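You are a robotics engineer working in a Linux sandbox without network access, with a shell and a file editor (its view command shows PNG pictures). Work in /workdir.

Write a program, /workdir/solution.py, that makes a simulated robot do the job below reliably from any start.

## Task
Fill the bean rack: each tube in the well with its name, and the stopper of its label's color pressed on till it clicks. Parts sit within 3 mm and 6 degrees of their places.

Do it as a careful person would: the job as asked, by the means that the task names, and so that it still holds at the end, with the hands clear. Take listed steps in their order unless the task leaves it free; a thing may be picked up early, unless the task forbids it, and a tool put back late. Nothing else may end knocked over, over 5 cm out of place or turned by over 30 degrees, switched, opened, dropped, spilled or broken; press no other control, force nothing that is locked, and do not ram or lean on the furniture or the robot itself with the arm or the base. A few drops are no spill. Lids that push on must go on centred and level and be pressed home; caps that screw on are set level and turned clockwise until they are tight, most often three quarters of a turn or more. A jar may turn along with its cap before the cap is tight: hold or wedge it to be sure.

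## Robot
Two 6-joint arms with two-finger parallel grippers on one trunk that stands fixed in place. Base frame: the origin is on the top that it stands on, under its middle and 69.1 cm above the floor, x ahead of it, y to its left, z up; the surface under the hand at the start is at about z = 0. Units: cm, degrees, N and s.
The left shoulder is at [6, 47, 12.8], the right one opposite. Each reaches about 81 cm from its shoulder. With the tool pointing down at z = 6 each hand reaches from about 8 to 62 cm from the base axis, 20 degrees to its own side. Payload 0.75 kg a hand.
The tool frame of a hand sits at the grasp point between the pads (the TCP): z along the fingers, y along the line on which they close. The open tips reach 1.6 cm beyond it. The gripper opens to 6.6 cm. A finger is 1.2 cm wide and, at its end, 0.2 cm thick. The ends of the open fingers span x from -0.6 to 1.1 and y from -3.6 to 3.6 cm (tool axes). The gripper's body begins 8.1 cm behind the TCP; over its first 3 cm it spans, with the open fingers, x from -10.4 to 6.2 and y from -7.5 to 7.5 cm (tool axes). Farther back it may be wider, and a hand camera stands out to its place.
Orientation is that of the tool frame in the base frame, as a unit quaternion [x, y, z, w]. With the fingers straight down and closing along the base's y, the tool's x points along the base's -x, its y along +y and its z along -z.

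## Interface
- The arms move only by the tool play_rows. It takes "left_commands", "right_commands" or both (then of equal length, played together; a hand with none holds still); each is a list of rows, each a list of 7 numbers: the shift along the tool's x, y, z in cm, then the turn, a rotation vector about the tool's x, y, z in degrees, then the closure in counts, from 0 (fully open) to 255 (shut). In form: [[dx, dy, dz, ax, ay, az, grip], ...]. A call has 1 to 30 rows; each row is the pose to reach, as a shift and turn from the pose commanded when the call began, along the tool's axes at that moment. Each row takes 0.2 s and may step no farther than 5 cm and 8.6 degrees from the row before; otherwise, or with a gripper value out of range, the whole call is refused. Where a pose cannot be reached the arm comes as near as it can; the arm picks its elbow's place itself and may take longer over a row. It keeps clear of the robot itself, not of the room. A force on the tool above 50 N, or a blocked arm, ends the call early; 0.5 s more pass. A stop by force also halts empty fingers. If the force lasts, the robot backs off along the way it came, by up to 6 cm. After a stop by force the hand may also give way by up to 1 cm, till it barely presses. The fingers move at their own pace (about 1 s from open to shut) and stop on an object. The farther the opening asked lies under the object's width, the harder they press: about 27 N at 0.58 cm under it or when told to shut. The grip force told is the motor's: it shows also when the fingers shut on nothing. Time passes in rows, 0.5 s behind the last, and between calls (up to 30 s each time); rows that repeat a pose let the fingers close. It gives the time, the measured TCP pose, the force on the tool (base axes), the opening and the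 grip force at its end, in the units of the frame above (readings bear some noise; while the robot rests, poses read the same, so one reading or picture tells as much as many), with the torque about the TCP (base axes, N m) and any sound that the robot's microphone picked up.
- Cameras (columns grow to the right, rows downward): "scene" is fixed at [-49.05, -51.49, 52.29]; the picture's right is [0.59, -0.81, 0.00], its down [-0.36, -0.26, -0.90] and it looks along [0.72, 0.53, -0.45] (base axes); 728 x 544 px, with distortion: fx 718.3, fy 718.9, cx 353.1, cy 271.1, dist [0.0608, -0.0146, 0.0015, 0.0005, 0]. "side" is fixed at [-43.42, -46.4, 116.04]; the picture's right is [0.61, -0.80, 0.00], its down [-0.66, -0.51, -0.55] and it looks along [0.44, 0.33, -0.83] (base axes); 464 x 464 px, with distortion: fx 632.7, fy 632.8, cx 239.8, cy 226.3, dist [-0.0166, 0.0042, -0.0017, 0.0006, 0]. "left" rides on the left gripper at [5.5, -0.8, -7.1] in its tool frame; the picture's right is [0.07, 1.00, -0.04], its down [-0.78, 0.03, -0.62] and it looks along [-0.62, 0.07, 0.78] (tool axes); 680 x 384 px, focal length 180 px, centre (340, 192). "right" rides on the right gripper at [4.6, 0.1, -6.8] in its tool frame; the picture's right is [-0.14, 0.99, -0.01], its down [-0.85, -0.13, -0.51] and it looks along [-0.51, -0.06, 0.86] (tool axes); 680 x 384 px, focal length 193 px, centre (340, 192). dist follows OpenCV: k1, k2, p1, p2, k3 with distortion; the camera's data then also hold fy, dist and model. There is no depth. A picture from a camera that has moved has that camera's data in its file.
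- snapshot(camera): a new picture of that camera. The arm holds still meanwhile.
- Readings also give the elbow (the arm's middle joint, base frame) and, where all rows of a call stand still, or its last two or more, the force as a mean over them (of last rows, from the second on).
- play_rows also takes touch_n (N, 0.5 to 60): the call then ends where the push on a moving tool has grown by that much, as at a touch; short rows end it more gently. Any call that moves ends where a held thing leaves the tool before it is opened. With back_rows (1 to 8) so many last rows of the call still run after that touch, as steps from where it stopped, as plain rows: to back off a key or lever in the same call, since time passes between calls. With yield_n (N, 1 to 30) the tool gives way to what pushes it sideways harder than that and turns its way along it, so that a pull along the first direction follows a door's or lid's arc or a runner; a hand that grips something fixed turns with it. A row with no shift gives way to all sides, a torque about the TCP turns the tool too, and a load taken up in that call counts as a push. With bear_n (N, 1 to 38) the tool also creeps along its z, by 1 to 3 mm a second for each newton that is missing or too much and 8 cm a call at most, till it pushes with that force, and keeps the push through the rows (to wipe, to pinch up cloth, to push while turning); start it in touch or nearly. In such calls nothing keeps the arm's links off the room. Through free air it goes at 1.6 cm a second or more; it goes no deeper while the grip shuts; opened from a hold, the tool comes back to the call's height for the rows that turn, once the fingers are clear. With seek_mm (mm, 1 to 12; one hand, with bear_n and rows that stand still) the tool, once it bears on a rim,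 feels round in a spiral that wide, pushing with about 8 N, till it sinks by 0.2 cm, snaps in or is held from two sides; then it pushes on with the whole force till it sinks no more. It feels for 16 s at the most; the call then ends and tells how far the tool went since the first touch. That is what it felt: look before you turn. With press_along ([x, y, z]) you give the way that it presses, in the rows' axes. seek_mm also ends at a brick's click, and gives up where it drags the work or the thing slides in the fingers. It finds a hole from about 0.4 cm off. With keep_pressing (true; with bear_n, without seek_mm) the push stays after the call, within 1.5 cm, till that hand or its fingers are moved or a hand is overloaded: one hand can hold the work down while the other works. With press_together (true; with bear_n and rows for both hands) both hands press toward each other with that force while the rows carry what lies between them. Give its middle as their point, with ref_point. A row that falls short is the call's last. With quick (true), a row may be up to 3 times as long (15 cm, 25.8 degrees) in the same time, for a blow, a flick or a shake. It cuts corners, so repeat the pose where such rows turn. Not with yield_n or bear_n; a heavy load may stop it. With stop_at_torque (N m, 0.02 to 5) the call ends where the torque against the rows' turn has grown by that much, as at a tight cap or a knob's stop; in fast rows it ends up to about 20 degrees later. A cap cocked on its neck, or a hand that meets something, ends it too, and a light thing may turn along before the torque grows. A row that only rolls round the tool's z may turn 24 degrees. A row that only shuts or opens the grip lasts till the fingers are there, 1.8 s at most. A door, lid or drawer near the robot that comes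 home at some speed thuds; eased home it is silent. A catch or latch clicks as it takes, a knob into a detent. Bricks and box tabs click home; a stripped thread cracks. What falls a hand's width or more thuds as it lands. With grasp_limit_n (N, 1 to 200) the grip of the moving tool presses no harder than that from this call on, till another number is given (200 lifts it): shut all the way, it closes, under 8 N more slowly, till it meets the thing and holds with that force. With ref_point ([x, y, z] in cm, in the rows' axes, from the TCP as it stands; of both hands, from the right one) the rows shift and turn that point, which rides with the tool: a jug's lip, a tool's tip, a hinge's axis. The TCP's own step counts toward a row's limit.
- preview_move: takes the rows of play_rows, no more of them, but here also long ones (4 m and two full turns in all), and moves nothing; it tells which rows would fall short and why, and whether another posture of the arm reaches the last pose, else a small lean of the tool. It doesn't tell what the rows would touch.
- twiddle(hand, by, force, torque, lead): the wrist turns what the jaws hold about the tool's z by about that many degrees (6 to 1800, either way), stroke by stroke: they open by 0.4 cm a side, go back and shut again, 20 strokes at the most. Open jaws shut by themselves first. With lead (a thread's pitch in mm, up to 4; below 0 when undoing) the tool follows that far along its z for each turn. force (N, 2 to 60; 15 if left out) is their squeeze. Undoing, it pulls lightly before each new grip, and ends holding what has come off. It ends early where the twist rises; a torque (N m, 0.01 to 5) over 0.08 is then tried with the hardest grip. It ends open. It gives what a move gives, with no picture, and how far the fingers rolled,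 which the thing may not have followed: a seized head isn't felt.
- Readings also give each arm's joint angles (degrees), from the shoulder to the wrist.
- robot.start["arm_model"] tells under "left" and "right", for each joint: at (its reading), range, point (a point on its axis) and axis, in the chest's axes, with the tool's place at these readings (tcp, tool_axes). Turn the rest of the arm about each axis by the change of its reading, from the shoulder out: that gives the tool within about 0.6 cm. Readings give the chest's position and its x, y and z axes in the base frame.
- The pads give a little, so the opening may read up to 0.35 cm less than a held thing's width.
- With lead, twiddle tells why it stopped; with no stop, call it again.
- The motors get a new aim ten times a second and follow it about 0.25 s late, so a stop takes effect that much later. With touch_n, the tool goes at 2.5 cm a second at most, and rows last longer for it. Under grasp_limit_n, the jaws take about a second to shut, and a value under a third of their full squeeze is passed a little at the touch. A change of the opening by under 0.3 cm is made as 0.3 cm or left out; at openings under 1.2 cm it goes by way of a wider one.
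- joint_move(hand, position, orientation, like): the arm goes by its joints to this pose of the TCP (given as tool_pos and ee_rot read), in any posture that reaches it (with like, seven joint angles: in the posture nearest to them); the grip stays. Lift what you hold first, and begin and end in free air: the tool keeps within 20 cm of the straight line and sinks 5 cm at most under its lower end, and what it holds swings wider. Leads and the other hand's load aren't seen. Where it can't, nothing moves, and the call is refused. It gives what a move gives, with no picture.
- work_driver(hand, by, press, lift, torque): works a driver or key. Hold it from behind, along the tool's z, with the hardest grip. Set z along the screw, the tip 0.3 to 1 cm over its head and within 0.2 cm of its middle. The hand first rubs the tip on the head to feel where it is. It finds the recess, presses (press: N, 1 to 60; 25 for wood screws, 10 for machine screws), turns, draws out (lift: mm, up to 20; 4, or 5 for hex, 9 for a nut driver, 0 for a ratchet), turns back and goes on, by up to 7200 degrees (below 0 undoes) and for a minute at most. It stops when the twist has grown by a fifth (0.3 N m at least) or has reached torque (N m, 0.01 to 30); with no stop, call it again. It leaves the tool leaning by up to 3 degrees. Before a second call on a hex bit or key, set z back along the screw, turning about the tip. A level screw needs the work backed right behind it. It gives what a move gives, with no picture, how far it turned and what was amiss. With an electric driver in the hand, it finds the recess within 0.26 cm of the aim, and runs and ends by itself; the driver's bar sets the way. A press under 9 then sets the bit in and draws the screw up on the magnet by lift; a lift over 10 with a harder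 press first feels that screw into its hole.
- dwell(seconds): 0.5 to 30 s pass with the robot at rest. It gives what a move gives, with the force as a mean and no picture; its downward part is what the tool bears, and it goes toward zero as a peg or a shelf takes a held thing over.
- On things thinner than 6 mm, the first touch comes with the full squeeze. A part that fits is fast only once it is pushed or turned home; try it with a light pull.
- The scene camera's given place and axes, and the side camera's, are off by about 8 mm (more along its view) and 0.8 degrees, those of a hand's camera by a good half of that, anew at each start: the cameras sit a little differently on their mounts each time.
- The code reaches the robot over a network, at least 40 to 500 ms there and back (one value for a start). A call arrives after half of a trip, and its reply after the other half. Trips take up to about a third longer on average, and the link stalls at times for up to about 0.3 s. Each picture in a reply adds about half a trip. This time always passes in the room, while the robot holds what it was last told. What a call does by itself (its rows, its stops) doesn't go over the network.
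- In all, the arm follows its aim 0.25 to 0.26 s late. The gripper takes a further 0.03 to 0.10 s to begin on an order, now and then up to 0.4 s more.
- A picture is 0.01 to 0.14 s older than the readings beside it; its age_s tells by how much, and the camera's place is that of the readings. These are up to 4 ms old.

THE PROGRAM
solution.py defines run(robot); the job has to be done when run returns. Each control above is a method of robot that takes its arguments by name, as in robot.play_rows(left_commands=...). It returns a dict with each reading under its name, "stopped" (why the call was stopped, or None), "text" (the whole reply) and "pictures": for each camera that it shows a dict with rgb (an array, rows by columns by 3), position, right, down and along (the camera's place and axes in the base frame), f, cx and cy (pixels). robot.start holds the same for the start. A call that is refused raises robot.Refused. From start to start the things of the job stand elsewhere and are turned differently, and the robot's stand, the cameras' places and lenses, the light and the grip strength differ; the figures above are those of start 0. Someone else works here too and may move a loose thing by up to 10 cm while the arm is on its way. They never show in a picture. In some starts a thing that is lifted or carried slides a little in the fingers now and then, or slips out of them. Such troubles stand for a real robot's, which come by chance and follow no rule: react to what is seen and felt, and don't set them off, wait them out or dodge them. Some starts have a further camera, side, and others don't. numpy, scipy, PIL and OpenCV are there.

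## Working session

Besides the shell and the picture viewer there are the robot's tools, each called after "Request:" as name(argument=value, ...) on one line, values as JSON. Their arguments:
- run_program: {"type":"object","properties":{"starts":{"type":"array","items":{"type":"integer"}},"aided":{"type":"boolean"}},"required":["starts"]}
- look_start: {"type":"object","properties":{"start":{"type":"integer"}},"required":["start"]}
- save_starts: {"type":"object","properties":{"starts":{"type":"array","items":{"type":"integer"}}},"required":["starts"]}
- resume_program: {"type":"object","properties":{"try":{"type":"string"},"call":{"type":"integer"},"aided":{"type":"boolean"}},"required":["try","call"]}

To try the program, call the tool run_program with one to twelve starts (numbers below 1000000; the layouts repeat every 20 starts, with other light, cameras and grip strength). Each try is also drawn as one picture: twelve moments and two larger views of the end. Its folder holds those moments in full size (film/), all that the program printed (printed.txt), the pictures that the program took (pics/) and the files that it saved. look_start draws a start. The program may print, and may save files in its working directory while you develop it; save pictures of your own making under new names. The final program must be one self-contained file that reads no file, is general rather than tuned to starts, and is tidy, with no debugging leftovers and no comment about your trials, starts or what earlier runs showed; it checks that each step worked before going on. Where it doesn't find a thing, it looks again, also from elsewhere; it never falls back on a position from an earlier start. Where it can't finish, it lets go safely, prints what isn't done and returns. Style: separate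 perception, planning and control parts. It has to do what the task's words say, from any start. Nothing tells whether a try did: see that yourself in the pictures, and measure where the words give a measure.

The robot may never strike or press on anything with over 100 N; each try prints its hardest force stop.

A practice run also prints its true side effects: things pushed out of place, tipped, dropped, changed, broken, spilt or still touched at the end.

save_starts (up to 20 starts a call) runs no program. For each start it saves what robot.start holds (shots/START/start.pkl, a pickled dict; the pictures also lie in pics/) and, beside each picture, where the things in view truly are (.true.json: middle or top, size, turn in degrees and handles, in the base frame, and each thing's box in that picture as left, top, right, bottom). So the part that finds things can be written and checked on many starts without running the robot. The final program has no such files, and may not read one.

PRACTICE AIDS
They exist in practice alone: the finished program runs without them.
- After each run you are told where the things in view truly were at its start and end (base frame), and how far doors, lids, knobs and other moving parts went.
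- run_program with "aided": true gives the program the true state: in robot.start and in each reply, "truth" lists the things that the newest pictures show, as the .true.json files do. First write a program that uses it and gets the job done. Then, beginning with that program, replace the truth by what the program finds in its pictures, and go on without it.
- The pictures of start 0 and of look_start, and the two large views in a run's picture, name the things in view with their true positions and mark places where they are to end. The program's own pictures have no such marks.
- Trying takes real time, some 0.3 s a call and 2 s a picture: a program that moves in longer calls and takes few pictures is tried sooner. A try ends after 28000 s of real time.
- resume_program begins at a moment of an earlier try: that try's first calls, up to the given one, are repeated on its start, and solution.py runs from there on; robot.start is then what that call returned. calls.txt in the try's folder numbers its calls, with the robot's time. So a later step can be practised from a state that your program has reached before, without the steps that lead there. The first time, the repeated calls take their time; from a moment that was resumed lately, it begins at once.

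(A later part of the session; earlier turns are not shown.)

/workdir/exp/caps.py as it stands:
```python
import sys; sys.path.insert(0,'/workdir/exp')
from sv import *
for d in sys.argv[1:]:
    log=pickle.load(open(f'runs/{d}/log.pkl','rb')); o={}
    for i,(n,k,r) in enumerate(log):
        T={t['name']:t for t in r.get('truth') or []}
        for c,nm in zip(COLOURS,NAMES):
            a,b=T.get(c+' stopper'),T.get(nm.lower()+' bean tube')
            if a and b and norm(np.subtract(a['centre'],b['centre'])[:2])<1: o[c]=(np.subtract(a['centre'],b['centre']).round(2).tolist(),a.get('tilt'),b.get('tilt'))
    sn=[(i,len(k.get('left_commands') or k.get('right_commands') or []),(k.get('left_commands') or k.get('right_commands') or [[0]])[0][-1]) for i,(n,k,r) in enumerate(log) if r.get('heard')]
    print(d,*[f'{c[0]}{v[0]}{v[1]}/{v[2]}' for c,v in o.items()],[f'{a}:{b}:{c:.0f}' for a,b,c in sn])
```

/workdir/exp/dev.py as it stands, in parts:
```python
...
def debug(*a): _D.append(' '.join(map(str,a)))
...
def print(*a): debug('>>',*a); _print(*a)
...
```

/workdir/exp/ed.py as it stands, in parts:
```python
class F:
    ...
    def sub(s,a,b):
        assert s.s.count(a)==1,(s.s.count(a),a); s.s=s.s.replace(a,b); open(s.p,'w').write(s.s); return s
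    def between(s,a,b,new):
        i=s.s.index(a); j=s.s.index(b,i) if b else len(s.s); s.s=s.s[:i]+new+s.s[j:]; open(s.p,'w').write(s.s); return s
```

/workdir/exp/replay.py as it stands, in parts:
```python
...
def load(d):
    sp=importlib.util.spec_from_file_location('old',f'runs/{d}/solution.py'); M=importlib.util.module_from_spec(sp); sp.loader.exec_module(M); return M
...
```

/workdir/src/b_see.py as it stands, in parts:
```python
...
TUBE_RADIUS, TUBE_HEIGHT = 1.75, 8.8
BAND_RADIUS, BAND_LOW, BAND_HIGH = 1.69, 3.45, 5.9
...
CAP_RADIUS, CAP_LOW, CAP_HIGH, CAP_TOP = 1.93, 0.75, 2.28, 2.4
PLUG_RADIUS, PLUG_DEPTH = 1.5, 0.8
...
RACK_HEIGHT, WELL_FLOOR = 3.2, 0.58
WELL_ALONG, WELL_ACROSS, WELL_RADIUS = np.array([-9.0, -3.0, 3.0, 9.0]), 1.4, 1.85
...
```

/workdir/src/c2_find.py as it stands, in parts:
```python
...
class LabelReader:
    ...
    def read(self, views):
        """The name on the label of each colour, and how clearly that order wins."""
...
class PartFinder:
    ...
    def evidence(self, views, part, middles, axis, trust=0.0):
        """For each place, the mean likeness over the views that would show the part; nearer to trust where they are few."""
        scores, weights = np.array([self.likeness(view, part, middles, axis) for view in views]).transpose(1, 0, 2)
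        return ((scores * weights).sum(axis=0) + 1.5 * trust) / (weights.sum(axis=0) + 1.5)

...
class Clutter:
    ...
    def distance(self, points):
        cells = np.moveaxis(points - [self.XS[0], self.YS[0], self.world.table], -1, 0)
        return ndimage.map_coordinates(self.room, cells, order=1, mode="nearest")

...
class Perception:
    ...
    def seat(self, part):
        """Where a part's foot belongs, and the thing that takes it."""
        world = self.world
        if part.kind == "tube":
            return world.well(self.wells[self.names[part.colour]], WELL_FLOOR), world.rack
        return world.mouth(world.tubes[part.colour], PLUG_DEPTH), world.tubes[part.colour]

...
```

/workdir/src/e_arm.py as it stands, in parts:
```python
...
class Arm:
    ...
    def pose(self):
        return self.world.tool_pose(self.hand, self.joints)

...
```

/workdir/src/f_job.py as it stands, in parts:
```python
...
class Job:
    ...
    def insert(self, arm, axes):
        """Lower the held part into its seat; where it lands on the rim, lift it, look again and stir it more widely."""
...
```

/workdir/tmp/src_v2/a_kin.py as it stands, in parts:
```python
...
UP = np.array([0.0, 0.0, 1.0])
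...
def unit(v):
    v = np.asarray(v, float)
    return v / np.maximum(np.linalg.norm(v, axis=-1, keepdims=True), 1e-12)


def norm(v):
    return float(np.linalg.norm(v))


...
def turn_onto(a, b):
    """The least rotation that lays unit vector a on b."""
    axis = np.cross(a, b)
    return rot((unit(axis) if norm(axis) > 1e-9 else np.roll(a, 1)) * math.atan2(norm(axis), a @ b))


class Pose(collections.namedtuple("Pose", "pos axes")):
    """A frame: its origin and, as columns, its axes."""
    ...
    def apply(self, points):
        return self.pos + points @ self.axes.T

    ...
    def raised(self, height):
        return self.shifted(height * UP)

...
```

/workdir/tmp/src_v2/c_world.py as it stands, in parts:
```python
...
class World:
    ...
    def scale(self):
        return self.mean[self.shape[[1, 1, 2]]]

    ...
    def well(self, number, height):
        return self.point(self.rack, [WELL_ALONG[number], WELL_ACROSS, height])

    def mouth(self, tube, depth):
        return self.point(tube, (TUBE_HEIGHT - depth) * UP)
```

```bash
cd /workdir && for n in 35 18 26 27 36 37; do echo "== $n"; grep -E "DROP|odd|>>|find|\[.*t [0-9]" runs/012_start$n/debug.txt | grep -v look | cut -c1-190 | awk '!s[$0]++' | head -20; done; python exp/caps.py 012_start18 012_start22 012_start23 012_start24 012_start26 012_start27 012_start30 012_start31 012_start34 012_start35 012_start36 012_start37 | cut -c1-220
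```

```text
== 35
DROP yellow tube [31.07 -1.58  6.59]
>> Setback: the yellow tube slipped out of the fingers.
   find yellow tube [0.   0.   0.01 0.   0.01 0.   0.   0.72 0.67 0.46 0.42 0.72 0.45 0.71 0.46 0.72 0.67 0.46 0.42] (array([33.8, -1.2,  1.2]), array([ 0.95, -0.32,  0.  ]))
   odd yellow tube err [0.25, -0.08, 0.02] tilt 90 ([37.5, -2.5, 1.1], 90)
yellow tube right cost 11.5 lean 75 [46.  -6.  -0.4] t 355.7
>> Setback: the yellow tube is not where it was.
DROP green stopper [ 22.97 -15.72  13.05]
>> Setback: the green stopper slipped out of the fingers.
>> Setback: nothing that is left to do can be seen and reached.
>> The bean rack is filled.
== 18
DROP yellow tube [ 40.13 -11.42  14.99]
>> Setback: the yellow tube slipped out of the fingers.
DROP yellow stopper [28.52 -8.66 11.96]
>> Setback: the yellow stopper slipped out of the fingers.
   find blue tube [0.7] (array([34.2,  1.3,  0.3]), array([-0.,  0.,  1.]))
   find yellow tube [0.82] (array([33.9, -5. ,  0.3]), array([-0., -0.,  1.]))
   find red tube [0.79] (array([ 33.1, -17.5,   0.3]), array([0., 0., 1.]))
   find green tube [0.74] (array([ 33.4, -11.1,   0.3]), array([ 0., -0.,  1.]))
   find blue stopper [1.05] (array([38.5, 20.1, -0.2]), array([0., 0., 1.]))
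   find yellow stopper [0.76 0.8 ] (array([ 23.1, -10.5,   2.1]), array([-0.,  0., -1.]))
   find red stopper [1.05] (array([48.5,  7.8, -0.3]), array([0., 0., 1.]))
   find green stopper [1.03] (array([ 26. , -31.1,  -0.3]), array([-0.,  0.,  1.]))
red stopper left cost 4.3 lean 10 [16.    0.   -0.28] t 467.4
yellow stopper right cost 8.1 lean 52 [ 12.   -10.    -0.28] t 604.7
yellow stopper right cost 9.3 lean -40 [ 12.   -10.    -0.27] t 635.2
>> The bean rack is filled.
== 26
DROP yellow tube [25.76 21.15  6.7 ]
DROP red stopper [39.25  8.52 12.25]
>> Setback: the red stopper slipped out of the fingers.
   find red stopper [0.77 0.82] (array([48.2, 10.4,  1.7]), array([ 0., -0., -1.]))
   odd red stopper err [0.04, -0.02, 0.1] tilt 180 ([47.8, 10.4, 0.4], 180)
red stopper left cost 8.3 lean 52 [18.  16.  -0.8] t 519.6
red stopper left cost 10.2 lean 52 [ 24.   -10.    -0.79] t 561.6
>> The bean rack is filled.
== 27
DROP green tube [31.33 14.32  5.72]
>> Setback: the green tube slipped out of the fingers.
   find green tube [0.   0.   0.   0.   0.   0.   0.   0.   0.61 0.47 0.61 0.47 0.61 0.47 0.61 0.47] (array([27.4, 17.6,  0.9]), array([-0.78,  0.63,  0.  ]))
   odd green tube err [-0.47, 0.08, 0.01] tilt 90 ([24.0, 20.0, 1.0], 90)
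green tube left cost 10.0 lean 75 [16.  18.  -0.9] t 276.2
DROP green stopper [ 20.18 -18.94  12.8 ]
>> Setback: the green stopper slipped out of the fingers.
   find blue tube [0.78] (array([ 32.1, -18.2,  -0.3]), array([ 0., -0.,  1.]))
   find yellow tube [0.86] (array([32.8, -5.6, -0.3]), array([ 0., -0.,  1.]))
   find red tube [0.71] (array([ 32.5, -11.9,  -0.3]), array([0., 0., 1.]))
   find green tube [0.73] (array([33.2,  0.7, -0.3]), array([-0.,  0.,  1.]))
   find blue stopper [1.] (array([ 32.1, -18.1,   8. ]), array([ 0., -0.,  1.]))
   find yellow stopper [0.99] (array([32.8, -5.7,  8. ]), array([0., 0., 1.]))
   find red stopper [0.97] (array([ 32.5, -11.9,   8. ]), array([-0.,  0.,  1.]))
   find green stopper [0.65 0.74] (array([ 32.2, -29.4,   1.6]), array([-0.,  0., -1.]))
green stopper right cost 10.4 lean 52 [28.  14.  -0.9] t 556.4
green stopper left cost 7.1 lean -40 [20.   12.   -0.89] t 601.2
>> The bean rack is filled.
== 36
DROP blue tube [ 40.08 -14.04   8.71]
>> Setback: the blue tube slipped out of the fingers.
DROP green stopper [16.6  -5.12 11.43]
>> Setback: the green stopper slipped out of the fingers.
   find green stopper [0.77 0.81] (array([22. , -5.6,  1.9]), array([ 0.,  0., -1.]))
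   odd green stopper err [-0.07, 0.06, -0.03] tilt 180 ([21.9, -5.5, 0.7], 180)
green stopper right cost 8.0 lean 52 [ 16.   -16.    -0.57] t 495.7
>> Setback: the green stopper is not where it was.
   find green stopper [0.99] (array([ 14.8, -14.5,   1.3]), array([ 0.21, -0.98, -0.  ]))
   odd green stopper err [-0.09, 0.03, -0.04] tilt 90 ([15.0, -15.6, 1.4], 90)
green stopper right cost 10.0 lean -40 [ 16.   -16.    -0.56] t 582.2
>> The bean rack is filled.
== 37
DROP green tube [21.75 -3.88  6.15]
>> Setback: the green tube slipped out of the fingers.
DROP yellow stopper [29.98 17.04 10.56]
>> Setback: the yellow stopper slipped out of the fingers.
   find yellow stopper [0.75 0.73 0.79] (array([19.4,  3.7,  1.9]), array([ 0., -0., -1.]))
   odd yellow stopper err [-0.0, 0.08, -0.01] tilt 180 ([19.1, 3.7, 0.9], 180)
yellow stopper left cost 7.9 lean 52 [16.   16.   -0.26] t 622.1
yellow stopper left cost 9.6 lean 52 [12.   10.   -0.26] t 656.4
>> The bean rack is filled.
012_start18 b[0.0, 0.0, 4.7]0/0 r[0.0, 0.0, 4.7]0/0 g[0.0, 0.0, 4.7]0/0 y[0.0, 0.0, 4.7]0/0 ['98:3:0', '209:3:0', '270:4:255', '322:4:255', '353:4:255', '423:4:255']
012_start22 b[0.0, 0.0, 4.5]0/0 y[0.0, 0.0, 4.5]0/0 g[0.0, 0.0, 4.5]0/0 ['241:3:0', '363:4:255', '395:4:255', '425:4:255']
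012_start23 r[0.0, 0.0, 4.7]0/0 g[0.0, 0.0, 4.7]0/0 b[0.0, 0.0, 4.7]0/0 ['101:4:0', '214:4:255', '233:4:0', '289:4:255', '362:4:255']
012_start24 y[0.0, 0.0, 4.9]0/0 b[0.0, 0.0, 4.9]0/0 r[0.0, 0.0, 4.9]0/0 g[0.0, 0.0, 4.9]0/0 ['206:29:255', '236:4:255', '261:29:255', '279:3:0', '607:4:255']
012_start26 y[0.0, 0.0, 5.1]0/0 b[0.0, 0.0, 5.1]0/0 g[0.0, 0.0, 5.1]0/0 r[0.0, 0.0, 5.1]0/0 ['174:4:255', '192:3:0', '244:29:255', '272:4:255', '344:4:255']
012_start27 y[0.0, 0.0, 5.0]0/0 b[0.0, 0.0, 5.0]0/0 r[0.0, 0.0, 5.0]0/0 g[0.0, 0.0, 5.0]0/0 ['243:4:255', '271:4:255', '297:4:255', '315:3:0', '415:4:255']
012_start30 b[0.0, 0.0, 4.8]0/0 g[0.0, 0.0, 4.8]0/0 r[0.0, 0.0, 4.8]0/0 ['234:4:255', '262:4:255', '292:4:255']
012_start31 b[0.0, 0.0, 5.0]0/0 g[0.0, 0.0, 5.0]0/0 r[0.0, 0.0, 5.0]0/0 ['70:4:0', '180:4:255', '207:4:255', '226:4:0', '284:4:255']
012_start34 b[0.0, 0.0, 4.9]0/0 y[0.0, 0.0, 4.9]0/0 ['111:5:0', '198:4:255', '216:3:0', '273:4:255']
012_start35 b[0.0, 0.0, 4.7]0/0 y[0.0, 0.0, 4.7]0/0 r[0.0, 0.0, 4.7]0/0 g[0.0, 0.0, 4.7]0/0 ['257:4:0', '316:4:255', '348:4:255', '379:4:255', '441:4:255']
012_start36 b[0.0, 0.0, 5.0]0/0 y[0.0, 0.0, 5.0]0/0 r[0.0, 0.0, 5.0]0/0 g[0.0, 0.0, 5.0]0/0 ['225:4:255', '254:4:255', '281:4:255', '299:3:0', '424:4:255']
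012_start37 r[0.0, 0.0, 4.5]0/0 b[0.0, 0.0, 4.5]0/0 g[0.0, 0.0, 4.5]0/0 y[0.0, 0.0, 4.5]0/0 ['256:4:255', '274:3:0', '330:4:255', '361:4:255', '433:4:255']
```

```bash
cd /workdir && cat exp/show.py; sed -n 110,418p src/b_see.py
```

```text
import sys; sys.path.insert(0,'/workdir/exp')
from sv import *
ims=[]
for a in sys.argv[1:]:
    d,*ks=a.split(':'); log,shots=lazyrun('runs/'+d)
    for k in ks:
        for c,p,r in shots:
            if p['i']==int(k):
                im=p['rgb']; im=im[:,130:550] if c in HANDS else im[80:464,200:620]; im=im.copy(); cv2.putText(im,f'{d[9:]}:{k}',(4,16),0,.5,(255,255,0)); ims.append(im)
save('tmp/g.png',grid(ims,min(3,len(ims))))
        self.pos = self.pivot + error[:3] + turn @ (self.told_pos - self.pivot)
        self.axes = turn @ self.told_axes

    def project(self, points):
        local = (points - self.pos) @ self.axes
        return local[..., :2] / np.maximum(local[..., 2:], 1e-3) * self.focal + self.centre

    def rays(self, uv):
        flat = (uv - self.centre) / self.focal
        return unit(np.concatenate([flat, np.ones_like(flat[..., :1])], axis=-1) @ self.axes.T)

    def on_level(self, uv, z):
        rays = self.rays(uv)
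        return self.pos + rays * (z - self.pos[2]) / np.minimum(rays[..., 2:], -1e-3)

    def shows(self, uv, border=2):
        """Whether these pixels lie in the picture and clear of the robot."""
        inside = ((uv >= border) & (uv <= self.size - 1 - border)).all(axis=-1)
        index = np.where(inside[..., None], uv + 0.5, 0).astype(int)
        return inside & (self.clear[index[..., 1], index[..., 0]] > 0)

    def cover(self, middles, radii):
        """Leave out the pixels behind these balls."""
        ways = middles - self.pos
        depths = ways @ self.axes[:, 2]
        ahead = depths > 0.35 * np.linalg.norm(ways, axis=1)
        sizes = np.maximum(radii, 0.6) * self.focal[0] / np.maximum(depths, 1)
        for uv, size in zip(self.project(middles)[ahead], sizes[ahead]):
            cv2.circle(self.clear, (round(uv[0]), round(uv[1])), round(size), 0, -1)

    def learn_table(self):
        """Take the table's colour as the most usual one over the work area."""
        grid = np.stack(np.meshgrid(np.arange(5, 60, 1.0), np.arange(-38, 38, 1.0), [0.0]), -1).reshape(-1, 3)
        uv = self.project(grid)
        colours = sample(self.rgb, uv[self.shows(uv)])
        if len(colours) > 50:
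            self.table = np.median(colours[colours[:, 0] >= 0.65 * np.percentile(colours[:, 0], 85)], axis=0)

    def bare_table(self):
        """Pixels that show nothing but the table."""
        logs = np.log(cv2.GaussianBlur(self.rgb, (0, 0), 0.8) + 6) - np.log(self.table + 6).astype(np.float32)
        warm, rich, lit = logs[..., 0] - logs[..., 1], logs[..., 1] - logs[..., 2], logs.mean(axis=-1)
        rough = cv2.morphologyEx(lit, cv2.MORPH_GRADIENT, disc(1))
        alike = (np.hypot(warm / 0.1, rich / 0.16) < 1) & (lit > -0.45) & (lit < 0.45) & (rough < 0.16)
        return cv2.morphologyEx(alike.astype(np.uint8), cv2.MORPH_OPEN, disc(2)) & self.clear

    def tint(self, colour, rgb):
        """How strongly pixels have one of the four colours: 0 not at all, about 1 on a label."""
        table_warm, table_rich = hues(self.table)

        def strength(warm, rich):
            if colour == "red":
                return (warm - 0.5 * abs(rich - 0.25) - 0.4) / 0.4
            if colour == "yellow":
                warmer = (0.15 - abs(warm - table_warm - 0.15)) * np.clip(1 + (rich - table_rich) / 0.15, 0, 1)
                on_yellow_table = np.interp(table_rich, [0.4, 0.65], [0, 3.5]) * np.maximum(warmer, -0.03)
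                return (np.minimum(rich, 1.5) - abs(warm - 0.25) - 0.4 + on_yellow_table) / 0.45
            if colour == "green":
                return (np.minimum(np.minimum(rich, 0.5 * rich), 0.3) - warm - 0.1) / 0.35
            return (0.1 - 0.5 * np.maximum(warm, -0.5) - rich) / 0.35

        return np.maximum(strength(*hues(rgb)) - max(0.0, strength(table_warm, table_rich) + 0.1), 0)


def probes(kind, middles, axis, eye):
    """Points that should show a part's colour, groups of points that should not, and points that should be dark.

    The middles are those of the coloured drum; the last result is its least breadth as seen.
    """
    sight = unit(eye - middles)
    side = unit(np.cross(axis, sight))
    front = np.cross(side, axis)
    end_on, side_on = (sight * axis).sum(axis=-1, keepdims=True), (sight * front).sum(axis=-1, keepdims=True)
    if kind == "stopper":
        breadth = CAP_RADIUS * abs(end_on) + (CAP_TOP - CAP_LOW) / 2 * side_on
        frame = np.stack([CAP_RADIUS * side, breadth * np.cross(sight, side), sight], axis=1)
        inside = arc(0.6, 0, 0, 2 * math.pi, 6)[0]
        outside = arc(1.45, 0, 0, 2 * math.pi, 8)[0].reshape(2, 2, 2, 3).transpose(1, 0, 2, 3).reshape(2, 4, 3)
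        dark = np.zeros((0, 3))
    else:
        breadth = (BAND_HIGH - BAND_LOW) / 2 * side_on
        frame = np.stack([front, side, np.broadcast_to(axis, side.shape)], axis=1)
        inside = np.vstack([arc(BAND_RADIUS, height, -1.2, 1.2, 3)[0] for height in (-0.75, 0, 0.75)])
        outside = np.array([arc(BAND_RADIUS, height, -1, 1, 2)[0] for height in (-2.3, 2.1)] + [[[0, -2.6, 0], [0, 2.6, 0]]])
        dark = np.vstack([arc(BAND_RADIUS, height, -1, 1, 2)[0] for height in (-2.9, -3.7)])
    return [middles[:, None] + points.reshape(-1, 3) @ frame for points in (inside, outside, dark)], len(outside), 2 * breadth[:, 0]


def arc(radius, height, first, last, count):
    """Points on a level arc, with its directions."""
    angles = first + (last - first) * (np.arange(count) + 0.5) / count
    c, s = np.cos(angles), np.sin(angles)
    return np.c_[radius * c, radius * s, np.full(count, height)], np.c_[-s, c, 0 * c] * np.sign(last - first)


def line(start, end, count, trim=0.12):
    """Points on a straight edge, with its directions."""
    start, end = np.asarray(start, float), np.asarray(end, float)
    steps = np.linspace(trim, 1 - trim, count)[:, None]
    return start + steps * (end - start), np.tile(unit(end - start), (count, 1))


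def drum_edges(eye, radius, low, high, lid):
    """Outline of an upright drum (with lid) or of its wall alone, counter-clockwise as the eye sees it."""
    facing, away = math.atan2(eye[1], eye[0]), math.hypot(eye[0], eye[1])
    if away <= 1.05 * radius:
        return [arc(radius, high, 0, 2 * math.pi, 28)] if lid else []
    half = math.acos(radius / away)
    ends = [radius * np.array([math.cos(a), math.sin(a), 0]) for a in (facing - half, facing + half)]
    edges = [arc(radius, low, facing - half, facing + half, 12),
             line(ends[1] + low * UP, ends[1] + high * UP, 3, 0.25),
             line(ends[0] + high * UP, ends[0] + low * UP, 3, 0.25)]
    if lid and eye[2] > high:
        return edges + [arc(radius, high, facing + half, facing - half + 2 * math.pi, 14)]
    return edges + [arc(radius, high, facing + 0.9 * half, facing - 0.9 * half, 10)]


def rack_edges(eye):
    corners = np.array([[-1, -1], [1, -1], [1, 1], [-1, 1], [-1, -1]])
    cards, block = [], []
    for a, b in zip(corners, corners[1:]):
        long_side = a[1] == b[1]
        for along in WELL_ALONG:
            middle = np.array([along, CARD_ACROSS])
            cards.append(line([*(middle + a * CARD_HALF), RACK_HEIGHT], [*(middle + b * CARD_HALF), RACK_HEIGHT],
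                              4 if long_side else 3, 0.18))
        outward = (a + b) / 2
        level = 0.0 if eye[:2] @ outward > RACK_HALF @ abs(outward) else RACK_HEIGHT
        block.append(line([*(a * RACK_HALF), level], [*(b * RACK_HALF), level], 20 if long_side else 9, 0.05))
    return {"card": cards, "block": block}


def pierces(eye, points, low, high, radius=None, ends=(0, 1)):
    """Whether the lines from the eye to the points meet a box, or an upright drum within it."""
    way = points - eye + 1e-9
    first, second = (low - eye) / way, (high - eye) / way
    enter, leave = np.minimum(first, second).max(axis=-1), np.maximum(first, second).min(axis=-1)
    if radius:
        square = (way[..., :2] ** 2).sum(axis=-1)
        nearest = -(way[..., :2] @ eye[:2]) / square
        chord = np.sqrt(np.maximum(nearest ** 2 - (eye[:2] @ eye[:2] - radius ** 2) / square, 0))
        enter, leave = np.maximum(enter, nearest - chord), np.minimum(leave, nearest + chord)
    return np.maximum(enter, ends[0]) < np.minimum(leave, ends[1])


def stopper_edges(eye):
    """The joint outline of a stopper's head and plug."""
    drums, edges = [(CAP_RADIUS, CAP_LOW, CAP_HIGH), (PLUG_RADIUS, 0.1, CAP_LOW)], []
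    for (radius, low, high), (other, *levels) in zip(drums, drums[::-1]):
        flip = np.array([1, -1, -1]) if eye[2] < low else np.ones(3)
        outline = drum_edges(eye * flip, radius, *sorted((low * flip[2], high * flip[2])), True)
        points, directions = (np.vstack(column) * flip for column in zip(*outline))
        free = ~pierces(eye, points, [-9, -9, levels[0] - 0.05], [9, 9, levels[1] + 0.05], other + 0.1, (0, 2))
        edges.append((points[free], directions[free]))
    return edges


def model_edges(kind, eye):
    """The edges that a part shows to an eye in its own frame, by the sort of edge."""
    if kind == "rack":
        groups = rack_edges(eye)
    elif kind == "stopper":
        groups = {"paint": stopper_edges(eye)}
    else:
        grazing = math.hypot(*eye[:2]) - BAND_RADIUS < 0.15 * abs(eye[2] - BAND_LOW)
        groups = {"paint": [] if grazing else drum_edges(eye, BAND_RADIUS, BAND_LOW, BAND_HIGH, False),
                  "rim": [arc(RIM_RADIUS, TUBE_HEIGHT, 0, 2 * math.pi, 28)] if eye[2] > TUBE_HEIGHT else []}
    return {sort: [np.vstack(column) for column in zip(*edges)] for sort, edges in groups.items() if edges}


def edge_scores(view, sort, colour, uv, normals, offsets, width):
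    """How much the picture looks like this sort of edge, at offsets along each outward normal."""
    def at(shift):
        return sample(view.rgb, uv[:, None] + (offsets + np.reshape(shift, (-1, 1)))[..., None] * normals[:, None])

    if sort == "rim":
        gap = np.maximum(width, 1.6)
        inner, outer, *middle = (np.log(at(s) + 20.0) @ [-0.6, 0, 1] for s in (-gap, gap, -0.3 * width, 0.0, 0.3 * width))
        return 2.2 * (np.mean(middle, axis=0) - np.maximum(inner, outer))
    step = (at(0.6) - at(-0.6)) / view.table.max()
    inner, outer = at(-1.6), at(1.6)
    if sort == "paint":
        within, beyond = view.tint(colour, inner), view.tint(colour, at(2.2))
        gate = np.clip(3 * (within - 1.8 * beyond - 0.15), 0, 1)
        hue_step = np.clip(view.tint(colour, at(-1.0)) - view.tint(colour, at(1.0)), 0, 0.7)
        return (1.5 * np.linalg.norm(step, axis=-1) + 0.15 * hue_step) * gate
    contrast = np.log((outer.mean(axis=-1) + 8) / (inner.mean(axis=-1) + 8))
    sign = -1.0 if sort == "card" else 1.0
    return np.maximum(sign * step.mean(axis=-1), 0) * np.clip(6 * (sign * contrast - 0.2), 0, 1) * 1.5


def fit_mount(views, opening):
    """Where a hand's camera truly sits: the shift that lays the finger edges on their image.

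    The views are given in tool axes. Fingers stay dark in all of them while the room changes.
    """
    view = views[0]
    image = np.mean([v.rgb.max(axis=2) for v in views], axis=0)
    points, directions = [], []
    for side in (-1, 1):
        for start, direction, stretch in FINGER_EDGES:
            steps = np.linspace(*stretch, 8)[:, None]
            points.append((np.add(start, [0, opening / 2, 0]) + steps * direction) * [1, side, 1])
            directions.append(np.tile(np.multiply(direction, [side, 1, side]), (8, 1)))
    points, directions = np.vstack(points), np.vstack(directions)

    def outline(shift):
        uv = view.project(points - shift)
        along = unit(view.project(points + 0.01 * directions - shift) - uv)
        return uv, along[..., ::-1] * [-1, 1]

    steps = np.arange(-1.8, 1.81, 0.1)
    shifts = np.stack(np.meshgrid(steps[7:-7], steps[7:-7], steps), -1).reshape(-1, 1, 3) @ view.axes.T
    uv, normals = outline(shifts)
    soft = np.log(cv2.GaussianBlur(image, (0, 0), 1.5) + 15)
    shift = shifts[(sample(soft, uv + 2 * normals) - sample(soft, uv - 2 * normals)).mean(axis=1).argmax(), 0]
    for reach in (5, 3):
        uv, normals = outline(shift)
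        offsets = np.arange(-reach, reach + 0.1, 0.5)
        spots = uv[:, None] + offsets[:, None] * normals[:, None]
        found, height = peak(sample(image, spots + normals[:, None]) - sample(image, spots - normals[:, None]), offsets)
        seen = uv + found[:, None] * normals
        shift = optimize.least_squares(lambda s: np.r_[((outline(s)[0] - seen) * normals).sum(1) * (height > 8), s / 3],
                                       shift, loss="cauchy", f_scale=0.7).x
    return shift


def finger_mask(view, opening):
    """Pixels that the fingers leave clear, for a view in tool axes."""
    mask = np.ones(view.size[::-1], np.uint8)
    pairs = np.array(list(itertools.combinations(FINGER_HULL + [0, opening / 2, 0], 2)))
    steps = np.linspace(0, 1, 12)[:, None, None]
    cloud = (pairs[:, 0] * steps + pairs[:, 1] * (1 - steps)).reshape(-1, 3)
    for side in (-1, 1):
        points = cloud * [1, side, 1]
        points = points[(points - view.pos) @ view.axes[:, 2] > 0.3]
        cv2.fillConvexPoly(mask, cv2.convexHull(view.project(points).astype(np.int32)), 0)
    return cv2.erode(mask, disc(3))


def level_grid(xs, ys, z):
    return np.stack(np.meshgrid(xs, ys, [z], indexing="ij"), -1)[:, :, 0]


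def rack_template(yaw, scale, cell):
    """Paleness of the rack's top with a strip of table around it, where that holds, and where the cards are."""
    steps = np.arange(-round(15.6 / cell) * 3 - 1, round(15.6 / cell) * 3 + 2) * cell / 3
    local = (level_grid(steps, steps, 0) @ rot([0, 0, yaw]))[..., :2] / scale
    along, across = abs(abs(abs(local[..., 0]) - 6) - 3), local[..., 1]
    beyond = (abs(local) - RACK_HALF).max(axis=-1)
    cards = (along < CARD_HALF[0]) & (abs(across - CARD_ACROSS) < CARD_HALF[1])
    image = np.where(beyond < 0, -0.7, 0.0)
    image[np.hypot(along, across - WELL_ACROSS) < WELL_RADIUS] = -0.8
    image[cards] = 0.5
    return [cv2.resize(a.astype(np.float32), None, fx=1 / 3, fy=1 / 3, interpolation=cv2.INTER_AREA)
            for a in (image, beyond < 1.2, cards)]


def spot_rack(view, level, middle, reach, yaws, scales, cell=0.5):
    """Best match of the rack in a bird's-eye copy of the picture: (score, x, y, yaw, scale)."""
    margin = round(15.6 / cell)
    xs, ys = (m + np.arange(-round(r / cell) - margin, round(r / cell) + margin + 1) * cell
              for m, r in zip(middle, reach))
    fine = [np.linspace(a[0] - cell / 3, a[-1] + cell / 3, 3 * len(a)) for a in (xs, ys)]
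    uv = view.project(level_grid(*fine, level))
    pale = np.log((sample(view.rgb, uv) + 8) / (view.table + 8)) @ [0.1, 0.3, 0.6]
    pale = cv2.morphologyEx(np.clip(pale, -0.8, 0.6), cv2.MORPH_CLOSE, disc(1))
    image, shown = (cv2.resize(a.astype(np.float32), (len(ys), len(xs)), interpolation=cv2.INTER_AREA)
                    for a in (pale, view.shows(uv)))
    shown = (shown > 0.99).astype(np.float32)
    best = (-1.0, middle[0], middle[1], yaws[0], 1.0)
    for yaw, scale in itertools.product(yaws, scales):
        model, mask, cards = rack_template(yaw, scale, cell)
        n, si, sii, sm, smm, sim = (cv2.matchTemplate(shown * image ** i, mask * model ** m, cv2.TM_CCORR)
                                    for i, m in ((0, 0), (1, 0), (2, 0), (0, 1), (0, 2), (1, 1)))
        n = np.maximum(n, 1)
        score = (sim - si * sm / n) / np.sqrt(np.maximum((sii - si * si / n) * (smm - sm * sm / n), 1.0))
        card_area, card_sum = (cv2.matchTemplate(a, cards, cv2.TM_CCORR) for a in (shown, shown * image))
        score *= np.interp(n / mask.sum(), [0.2, 0.4, 0.9], [0, 0.8, 1])
        score *= np.interp(card_sum / np.maximum(card_area, 0.3 * cards.sum()), [-0.05, 0.12], [0.4, 1])
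        i, j = np.unravel_index(score.argmax(), score.shape)
        best = max(best, (float(score[i, j]), xs[i + margin], ys[j + margin], yaw, scale))
    return best


@functools.lru_cache(maxsize=None)
def word_image(word, size):
    """A word in plain capitals that fills an image of this size."""
    page = np.zeros((160, 700), np.uint8)
    cv2.putText(page, word, (20, 120), cv2.FONT_HERSHEY_SIMPLEX, 4, 255, 14, cv2.LINE_AA)
    x, y, w, h = cv2.boundingRect(page)
    return cv2.resize(page[y:y + h, x:x + w].astype(np.float32) / 255, size, interpolation=cv2.INTER_AREA)


def word_scores(ink, widths, heights):
    """How well each name matches somewhere in an upright image of ink."""
    scores = np.full(len(NAMES), -1.0)
    for (i, word), width, height in itertools.product(enumerate(NAMES), widths, heights):
        model = cv2.GaussianBlur(np.pad(word_image(word, (width, height)), 3), (0, 0), 1.2)
        model -= 0.7 * cv2.GaussianBlur(model, (0, 0), 5)
        scores[i] = max(scores[i], cv2.matchTemplate(ink, model, cv2.TM_CCOEFF_NORMED).max())
    return scores


def print_spectrum(ink):
    """The spectrum of the letter-sized detail in an image that repeats from left to right."""
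    ink = ndimage.gaussian_filter(ink, 1.0, mode=("nearest", "wrap"))
    ink = ink - ndimage.gaussian_filter1d(ink, 8, axis=1, mode="wrap")
    return np.fft.rfft2(ink / max(norm(ink), 1e-6))
```

```bash
cd /workdir && sed -n 140,275p src/c_world.py; sed -n 262,268p src/c2_find.py; ls tmp/st | tr '\n' ' '; cat exp/sv.py
```

```text
    def joints_for(self, hand, pose):
        """The joint readings at which the tool truly has this pose."""
        kinematics = self.errors[hand][0].kinematics
        q = first = kinematics.inverse(*pose)
        for _ in range(2):
            q = q + wrap(first - kinematics.inverse(*self.tool_pose(hand, q)))
        return q

    def distance(self, part, points):
        """How far points lie outside a part."""
        local = self.pose(part).inverse().apply(points) / self.scale - part.height / 2 * UP
        if part.kind == "rack":
            beyond = abs(local) - [*RACK_HALF, part.height / 2]
        else:
            beyond = np.stack([np.hypot(local[..., 0], local[..., 1]) - part.radius, abs(local[..., 2]) - part.height / 2], -1)
        return np.linalg.norm(np.maximum(beyond, 0), axis=-1) + np.minimum(beyond.max(axis=-1), 0)

    def hides(self, part, eye, points):
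        """Which of these points the part hides from the eye."""
        frame = self.pose(part).inverse()
        radius = None if part.kind == "rack" else part.radius + 0.1
        half = np.full(2, radius) if radius else RACK_HALF
        return pierces(frame.apply(eye) / self.scale, frame.apply(points) / self.scale,
                       np.r_[-half, 0], np.r_[half, part.height - 0.15], radius)

    def visible(self, view, points, but=None):
        shown = view.shows(view.project(points))
        for other in self.parts:
            if other.known and other is not but and shown.any():
                shown &= ~self.hides(other, view.pos, points)
        return shown

    def trace(self, view, part, reach):
        """Find a part's edges within about reach (cm) of where they are expected."""
        pos, axes = self.pose(part)
        found = []
        for sort, (local, directions) in model_edges(part.kind, (view.pos - pos) @ axes / self.scale).items():
            points = self.point(part, local)
            shown = self.visible(view, points, but=part)
            if shown.sum() < 4:
                continue
            local, directions, points = local[shown], directions[shown], points[shown]
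            uv = view.project(points)
            normals = unit(view.project(points + 0.01 * directions @ axes.T) - uv)[:, ::-1] * [-1, 1]
            radial = unit(local * [1, 1, 0]) @ axes.T * RIM_WIDTH
            width = abs(((view.project(points + radial) - uv) * normals).sum(axis=1))
            zoom = view.focal[0] / np.median((points - view.pos) @ view.axes[:, 2])
            pixels = round(min(2 + reach * zoom, 25))
            offsets = np.arange(-pixels, pixels + 0.1, 0.5)
            scores = edge_scores(view, sort, part.colour, uv, normals, offsets, width)
            offset, strength = peak(scores * (1 - 0.3 * (offsets / pixels) ** 2), offsets)
            uv = uv + offset[:, None] * normals
            good = (strength > 0.08) & view.shows(uv)
            sigma = math.hypot(self.EDGE_SIGMA[sort], 0.025 * zoom)
            if good.sum() < max(4, 0.3 * len(good)):
                good[:] = False
            found.append(Marks(view, part, sort, local[good], uv[good], normals[good], sigma, len(good)))
        return found

    def misses(self, marks):
        """How far, in sigmas, marks lie from the edges as now estimated."""
        return ((marks.view.project(self.point(marks.part, marks.points)) - marks.uv) * marks.normals).sum(1) / marks.sigma

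    def support(self, found, part):
        """How many of a part's edge points were met, and how many should have been."""
        own = [marks for marks in found if marks.part is part]
        return sum(int((abs(self.misses(m)) < 2).sum()) for m in own), sum(m.expected for m in own)

    def solve(self, views, found, slack=1.0, rounds=3):
        """Robust Gauss-Newton steps from the prior; returns the covariance that would result."""
        size = len(self.mean)
        places = {view: size + 6 * k + np.arange(6) for k, view in enumerate(views)}
        jitter = np.concatenate([self.errors[view.name][0].JITTER for view in views])
        prior = linalg.block_diag(np.linalg.inv(self.cov), np.diag(jitter ** -2.0))
        for _ in range(rounds):
            slopes = {view: self.aim(view) for view in views}
            hessian = prior.copy()
            gradient = prior @ np.concatenate([self.mean - self.prior] + [view.jitter for view in views])
            for marks in found:
                view, part = marks.view, marks.part
                if not len(marks.uv):
                    continue
                pos, axes = self.pose(part)
                points = self.point(part, marks.points)
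                local, scaled = (points - view.pos) @ view.axes, marks.normals * view.focal / marks.sigma
                pull = np.c_[scaled, -(scaled * local[:, :2]).sum(axis=1) / local[:, 2]] / local[:, 2:] @ view.axes.T
                stretch = pull @ axes * marks.points
                camera = -np.c_[pull, np.cross(points - view.pivot - view.error[:3], pull)]
                rows = np.c_[pull[:, 2], stretch[:, :2].sum(axis=1), stretch[:, 2], pull, np.cross(points - pos, pull),
                             camera @ slopes[view], camera]
                index = np.r_[self.shape, part.index, self.errors[view.name][1], places[view]]
                miss = self.misses(marks)
                weight = min(1.0, 10 / len(miss)) / (1 + (miss / slack) ** 2)
                hessian[np.ix_(index, index)] += rows.T * weight @ rows
                gradient[index] += rows.T @ (weight * miss)
            step = -np.linalg.solve(hessian, gradient)
            self.mean += step[:size]
            for view in views:
                view.jitter = view.jitter + step[places[view]]
        for view in views:
            self.aim(view)
        return np.linalg.inv(hessian)[:size, :size]

    def fit(self, views, parts, reaches=(0.35, 0.15, 0.1)):
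        """Trace and solve in turn; returns the last marks and the covariance. Commit or undo it afterwards."""
        for view in views:
            self.aim(view)
        for reach in reaches:
            found = [marks for view in views for part in parts for marks in self.trace(view, part, reach)]
            cov = self.solve(views, found, slack=10 * reach)
        return found, cov

    def commit(self, cov):
        self.prior, self.cov = self.mean.copy(), (cov + cov.T) / 2

    def undo(self, views):
        self.mean = self.prior.copy()
        for view in views:
            view.jitter = np.zeros(6)
            self.aim(view)

    def forget_certainty(self):
        """Keep the sizes and camera errors as first values only, so that pictures don't count twice."""
        count = self.rack.index[0]
        self.cov[:count, :] = self.cov[:, :count] = 0
        self.cov[:count, :count] = np.diag(self.spread[:count] ** 2)
        self.prior[:count] = self.usual[:count]

    def known_parts(self):
        return [part for part in self.parts if part.known]

    def well(self, number, height):
        return self.point(self.rack, [WELL_ALONG[number], WELL_ACROSS, height])

    def mouth(self, tube, depth):
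        return self.point(tube, (TUBE_HEIGHT - depth) * UP)
            levels += [seat[2] for seat in seats if norm((seat - middle)[:2]) < 0.7]
        elif axis[2] < -0.9 and part.kind == "stopper":
            axis, rise = -UP, part.height * world.scale[2] - rise
        elif abs(axis[2]) < 0.4:
            axis, rise = unit(axis * [1, 1, 0]), part.radius * world.scale[0]
        else:
            return None
010_start1.pkl 010_start10.pkl 010_start11.pkl 010_start12.pkl 010_start13.pkl 010_start14.pkl 010_start15.pkl 010_start2.pkl 010_start5.pkl 010_start7.pkl 010_start8.pkl 010_start9.pkl 011_start10.pkl 011_start12.pkl 011_start16.pkl 011_start17.pkl 011_start18.pkl 011_start19.pkl 011_start2.pkl 011_start21.pkl 011_start22.pkl 011_start29.pkl 011_start33.pkl 011_start8.pkl 012_start22.pkl 012_start23.pkl 012_start24.pkl 012_start30.pkl 012_start31.pkl 012_start34.pkl import sys,time; sys.path.insert(0,'/workdir')
from lib0 import *
import solution as S
from solution import *
from builtins import print
class Lazy(dict):
    def __missing__(s,k):
        if k=='rgb': return cv2.imread(s['file'])[...,::-1].copy()
        raise KeyError(k)
def lazyrun(d):
    log=pickle.load(open(d+'/log.pkl','rb')); fs={}
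    for f in sorted(glob.glob(d+'/pics/*.png'),key=lambda f:int(f.split('/')[-1].split('_')[0])): fs.setdefault(f.split('_')[-1][:-4],[]).append(f)
    shots=[]
    for i,(n,k,r) in enumerate(log):
        if 'left_opening' in r: last=r
        for c,p in list((r.get('pictures') or {}).items()):
            if not fs.get(c): return log,shots
            p=r['pictures'][c]=Lazy(p); p['file']=fs[c].pop(0); p['i']=i; p['truth']=r.get('truth') or []
            if n!='start': shots.append((c,p,last))
    return log,shots
def surveys(shots):
    out=[];cur=[]
    for k,s in enumerate(shots):
        if s[0] in HANDS:
            if s[2][s[0]+'_tool_pos'][2]>27: cur.append(s)
            else: cur=[]
        elif cur:
            fx=[s]+[x for x in shots[k+1:k+2] if x[0] not in HANDS]
            out.append(fx+cur); cur=[]
    return out
def truth(sv): return {t['name']:t for s in sv for t in s[1]['truth']}
class R0:
    Refused=ValueError
    def __init__(s,st): s.start=st
def errs(w,T):
    E={str(p):w.point(p,[0,0,p.height/2])-T[S._tname(p)]['centre'] for p in w.known_parts() if S._tname(p) in T}
    return E
def flush(): print('\n'.join(S._D)); S._D.clear()
def draw(w,v,found=(),sc=1):
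    im=cv2.resize(v.sharp,None,fx=sc,fy=sc,interpolation=cv2.INTER_CUBIC); w.aim(v)
    for p in w.known_parts():
        pos,axes=w.pose(p)
        for sort,(l,d) in model_edges(p.kind,(v.pos-pos)@axes/w.scale).items():
            for uv in v.project(w.point(p,l)):
                u=np.clip((uv+.5)*sc-.5,-99,9999).round().astype(int)
                if 0<=u[0]<im.shape[1] and 0<=u[1]<im.shape[0]: im[u[1],u[0]]=(0,255,255)
    for m in found:
        if m.view is v:
            for uv in m.uv:
                u=((uv+.5)*sc-.5).round().astype(int); im[u[1]:u[1]+2,u[0]:u[0]+2]=(255,0,255)
    return im
```

```bash
cd /workdir && export OPENBLAS_NUM_THREADS=1 && python exp/show.py 012_start24:317:320:323:329:408:442 && python - <<'E'
import pickle
log=pickle.load(open('runs/012_start24/log.pkl','rb'))
for i in (317,323,408,442):
    print([t for t in log[i][2]['truth'] if t['name']=='green stopper'])
print([t for t in log[0][2]['truth'] if t['name'] in('green stopper','bean rack')])
E
```

```text
[{'name': 'green stopper', 'centre': [12.5, -2.0, 0.9], 'size': [3.7, 3.7, 2.4], 'yaw': -66.0, 'tilt': 53, 'foot_top_z': [-1.6, 3.4]}]
[{'name': 'green stopper', 'centre': [12.4, -1.8, 4.1], 'size': [3.7, 3.7, 2.4], 'yaw': -65.0, 'tilt': 52, 'foot_top_z': [1.6, 6.6]}]
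[{'name': 'green stopper', 'centre': [15.8, 15.6, 0.9], 'size': [3.7, 3.7, 2.4], 'yaw': -112.0, 'tilt': 53, 'foot_top_z': [-1.6, 3.3]}]
[{'name': 'green stopper', 'centre': [31.8, 1.9, 9.8], 'size': [3.7, 3.7, 2.4], 'yaw': 65.0, 'tilt': 49, 'foot_top_z': [7.3, 12.3]}]
[{'name': 'green stopper', 'centre': [16.6, 13.1, 0.4], 'size': [3.7, 3.7, 2.4], 'yaw': 129.0, 'tilt': 0, 'foot_top_z': [-0.8, 1.6]}, {'name': 'bean rack', 'centre': [30.2, 4.4, 0.8], 'size': [24.0, 8.6, 3.3], 'yaw': -85.0, 'tilt': 0, 'foot_top_z': [-0.8, 2.4]}]
```

View /workdir/tmp/g.png

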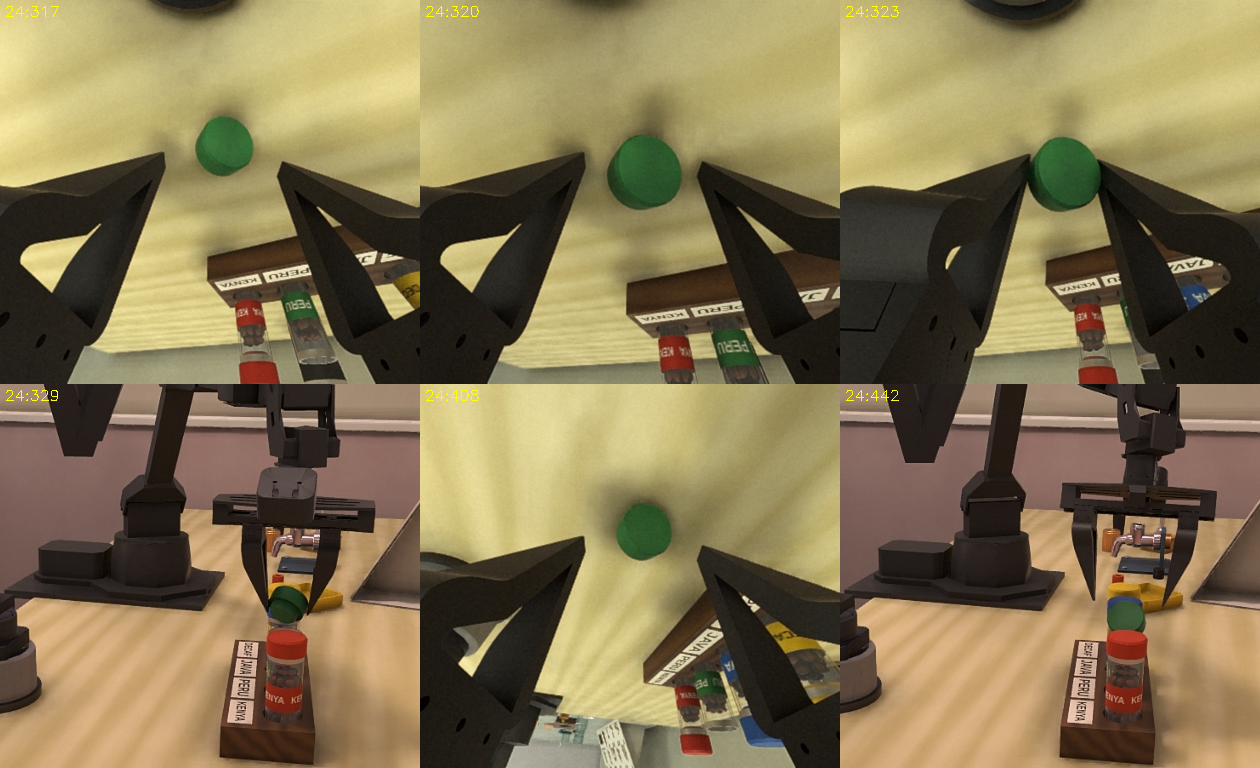

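```bash
cd /workdir && export OPENBLAS_NUM_THREADS=1 && (timeout 570 python exp/replay.py 012_start18 012_start26 012_start27 > tmp/r1.txt 2>&1 &) ; timeout 570 python exp/replay.py 012_start35 012_start36 012_start37 2>&1 | grep -v Setback; python - <<'E'
import glob,re,numpy as np
v=[];t=[]
for f in glob.glob('runs/01[012]_*/debug.txt'):
    L=open(f).read().split('\n')
    for a,b in zip(L,L[1:]):
        if a.startswith('   lower') and b.startswith('   press'): v.append((float(a.split()[2]),f[5:16]))
print(np.percentile([x for x,_ in v],[0,5,25,50,75,95,99]),len(v),sorted(v)[-12:])
E
```

```text
The bean rack is filled.
012_start35 70 478 479
The bean rack is filled.
012_start36 78 461 462
The bean rack is filled.
012_start37 84 470 471
[-0.05  -0.005  0.06   0.12   0.15   0.25   0.462] 71 [(0.17, '012_start34'), (0.2, '011_start12'), (0.2, '012_start18'), (0.2, '012_start37'), (0.21, '011_start10'), (0.21, '011_start16'), (0.22, '011_start12'), (0.24, '011_start16'), (0.26, '012_start37'), (0.32, '011_start16'), (0.45, '012_start24'), (0.49, '012_start24')]
```

```bash
cd /workdir && export OPENBLAS_NUM_THREADS=1 && rm -rf tmp/src_v3 && cp -r src tmp/src_v3 && cat exp/ed.py && python - <<'E'
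import sys; sys.path.insert(0,'exp')
from ed import F
b=F('b_see')
b.sub('''MAST_RADIUS, BASE_RADIUS = 5.2, 9.0
''','''# The tilts (degrees) at which a part can rest on a flat top, each with the height of its coloured middle.
RESTS = {"tube": {0: (BAND_LOW + BAND_HIGH) / 2, 90: TUBE_RADIUS},
         "stopper": {0: (CAP_LOW + CAP_TOP) / 2, 53: 2.04, 90: CAP_RADIUS, 180: (CAP_TOP - CAP_LOW) / 2}}

MAST_RADIUS, BASE_RADIUS = 5.2, 9.0
''')
c=F('c_world')
c.sub('''        self.middle = (BAND_LOW + BAND_HIGH) / 2 if kind == "tube" else (CAP_LOW + CAP_TOP) / 2
''','''        self.middle = RESTS[kind][0] if colour else self.height / 2
''')
c.sub('''        return math.degrees(math.acos(np.clip(self.pose(part)[1][2, 2], -1, 1)))
''','''        return tilt_of(self.pose(part).axes[:, 2])

    def around(self, part, middle, axis):
        """The pose of a part with its coloured middle here and this axis."""
        return Pose(middle - part.middle * self.scale[2] * axis, turn_onto(UP, axis))

    def resting(self, part, spot, axis):
        """The pose in which a part rests over this spot of a flat top, with about this axis."""
        tilt = min(RESTS[part.kind], key=lambda tilt: abs(tilt - tilt_of(axis)))
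        axis = math.cos(math.radians(tilt)) * UP + math.sin(math.radians(tilt)) * unit(axis * [1, 1, 0])
        return self.around(part, spot + RESTS[part.kind][tilt] * self.scale[0 if tilt % 180 else 2] * UP, axis)
''')
a=F('a_kin')
a.sub('''def tool_axes(heading, lean):''','''def tilt_of(axis):
    """Degrees between a unit vector and straight up."""
    return math.degrees(math.acos(np.clip(axis[2], -1, 1)))


def tool_axes(heading, lean):''')
f=F('c2_find')
f.sub('''            foot = middles[evidence.argmax()] - part.middle * world.scale[2] * axis
            best.append((evidence.max(), Pose(foot, turn_onto(UP, axis))))
''','''            best.append((evidence.max(), world.around(part, middles[evidence.argmax()], axis)))
''')
f.between('''        world, axis = self.world, pose.axes[:, 2]
        middle, rise =''','''    def has_room''','''        world, axis = self.world, pose.axes[:, 2]
        middle = pose.apply(part.middle * world.scale[2] * UP)
        rest = world.resting(part, middle * [1, 1, 0], axis)
        levels = [world.table]
        if world.distance(world.rack, np.r_[middle[:2], world.table + 1.6]) < 0:
            levels = [world.well(0, RACK_HEIGHT)[2]]
        if axis[2] > 0.9:
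            sunk = WELL_FLOOR if part.kind == "tube" else RACK_HEIGHT - PLUG_DEPTH
            seats = [world.well(number, sunk) for number in range(len(WELL_ALONG))]
            if part.kind == "stopper":
                seats += [world.well(number, WELL_FLOOR + TUBE_HEIGHT - PLUG_DEPTH) for number in range(len(WELL_ALONG))]
                seats += [world.mouth(tube, PLUG_DEPTH) for tube in world.tubes.values() if tube.known]
            levels += [seat[2] for seat in seats if norm((seat - middle)[:2]) < 0.7]
        apparent = (middle - rest.apply(part.middle * world.scale[2] * UP))[2]
        level = min(levels, key=lambda level: abs(level - apparent))
        if abs(level - apparent) > 1.2 or rest.axes[:, 2] @ axis < 0.9:
            return None
        return rest.raised(level), [1, 1, 0.04, 0.005, 0.005, 0.001 if abs(axis[2]) > 0.9 else 0.2]

''')
E
grep -n "def between" -A6 exp/ed.py | head -3; sed -n '/def at_rest/,/def rate/p' src/c2_find.py | tail -14
```

```text
class F:
    def __init__(s,p): s.p='/workdir/src/'+p+'.py'; s.s=open(s.p).read()
    def sub(s,a,b):
        assert s.s.count(a)==1,(s.s.count(a),a); s.s=s.s.replace(a,b); open(s.p,'w').write(s.s); return s
    def between(s,a,b,new):
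        i=s.s.index(a); j=s.s.index(b,i) if b else len(s.s); s.s=s.s[:i]+new+s.s[j:]; open(s.p,'w').write(s.s); return s
5:    def between(s,a,b,new):
6-        i=s.s.index(a); j=s.s.index(b,i) if b else len(s.s); s.s=s.s[:i]+new+s.s[j:]; open(s.p,'w').write(s.s); return s
        apparent = (middle - rest.apply(part.middle * world.scale[2] * UP))[2]
        level = min(levels, key=lambda level: abs(level - apparent))
        if abs(level - apparent) > 1.2 or rest.axes[:, 2] @ axis < 0.9:
            return None
        return rest.raised(level), [1, 1, 0.04, 0.005, 0.005, 0.001 if abs(axis[2]) > 0.9 else 0.2]

    def has_room(self, part, pose):
        """Whether a part with this pose keeps out of the table and the other tubes and stoppers."""
        world = self.world
        core = pose.apply(np.linspace(1.2 * UP, (part.height - 1.2) * UP, 5) * world.scale)
        others = [other for other in world.known_parts() if other.colour]
        return core[:, 2].min() > world.table + 0.5 and all(world.distance(other, core).min() > -0.2 for other in others)

    def rate(self, views, part, pose, spread, trust=0.0):
```

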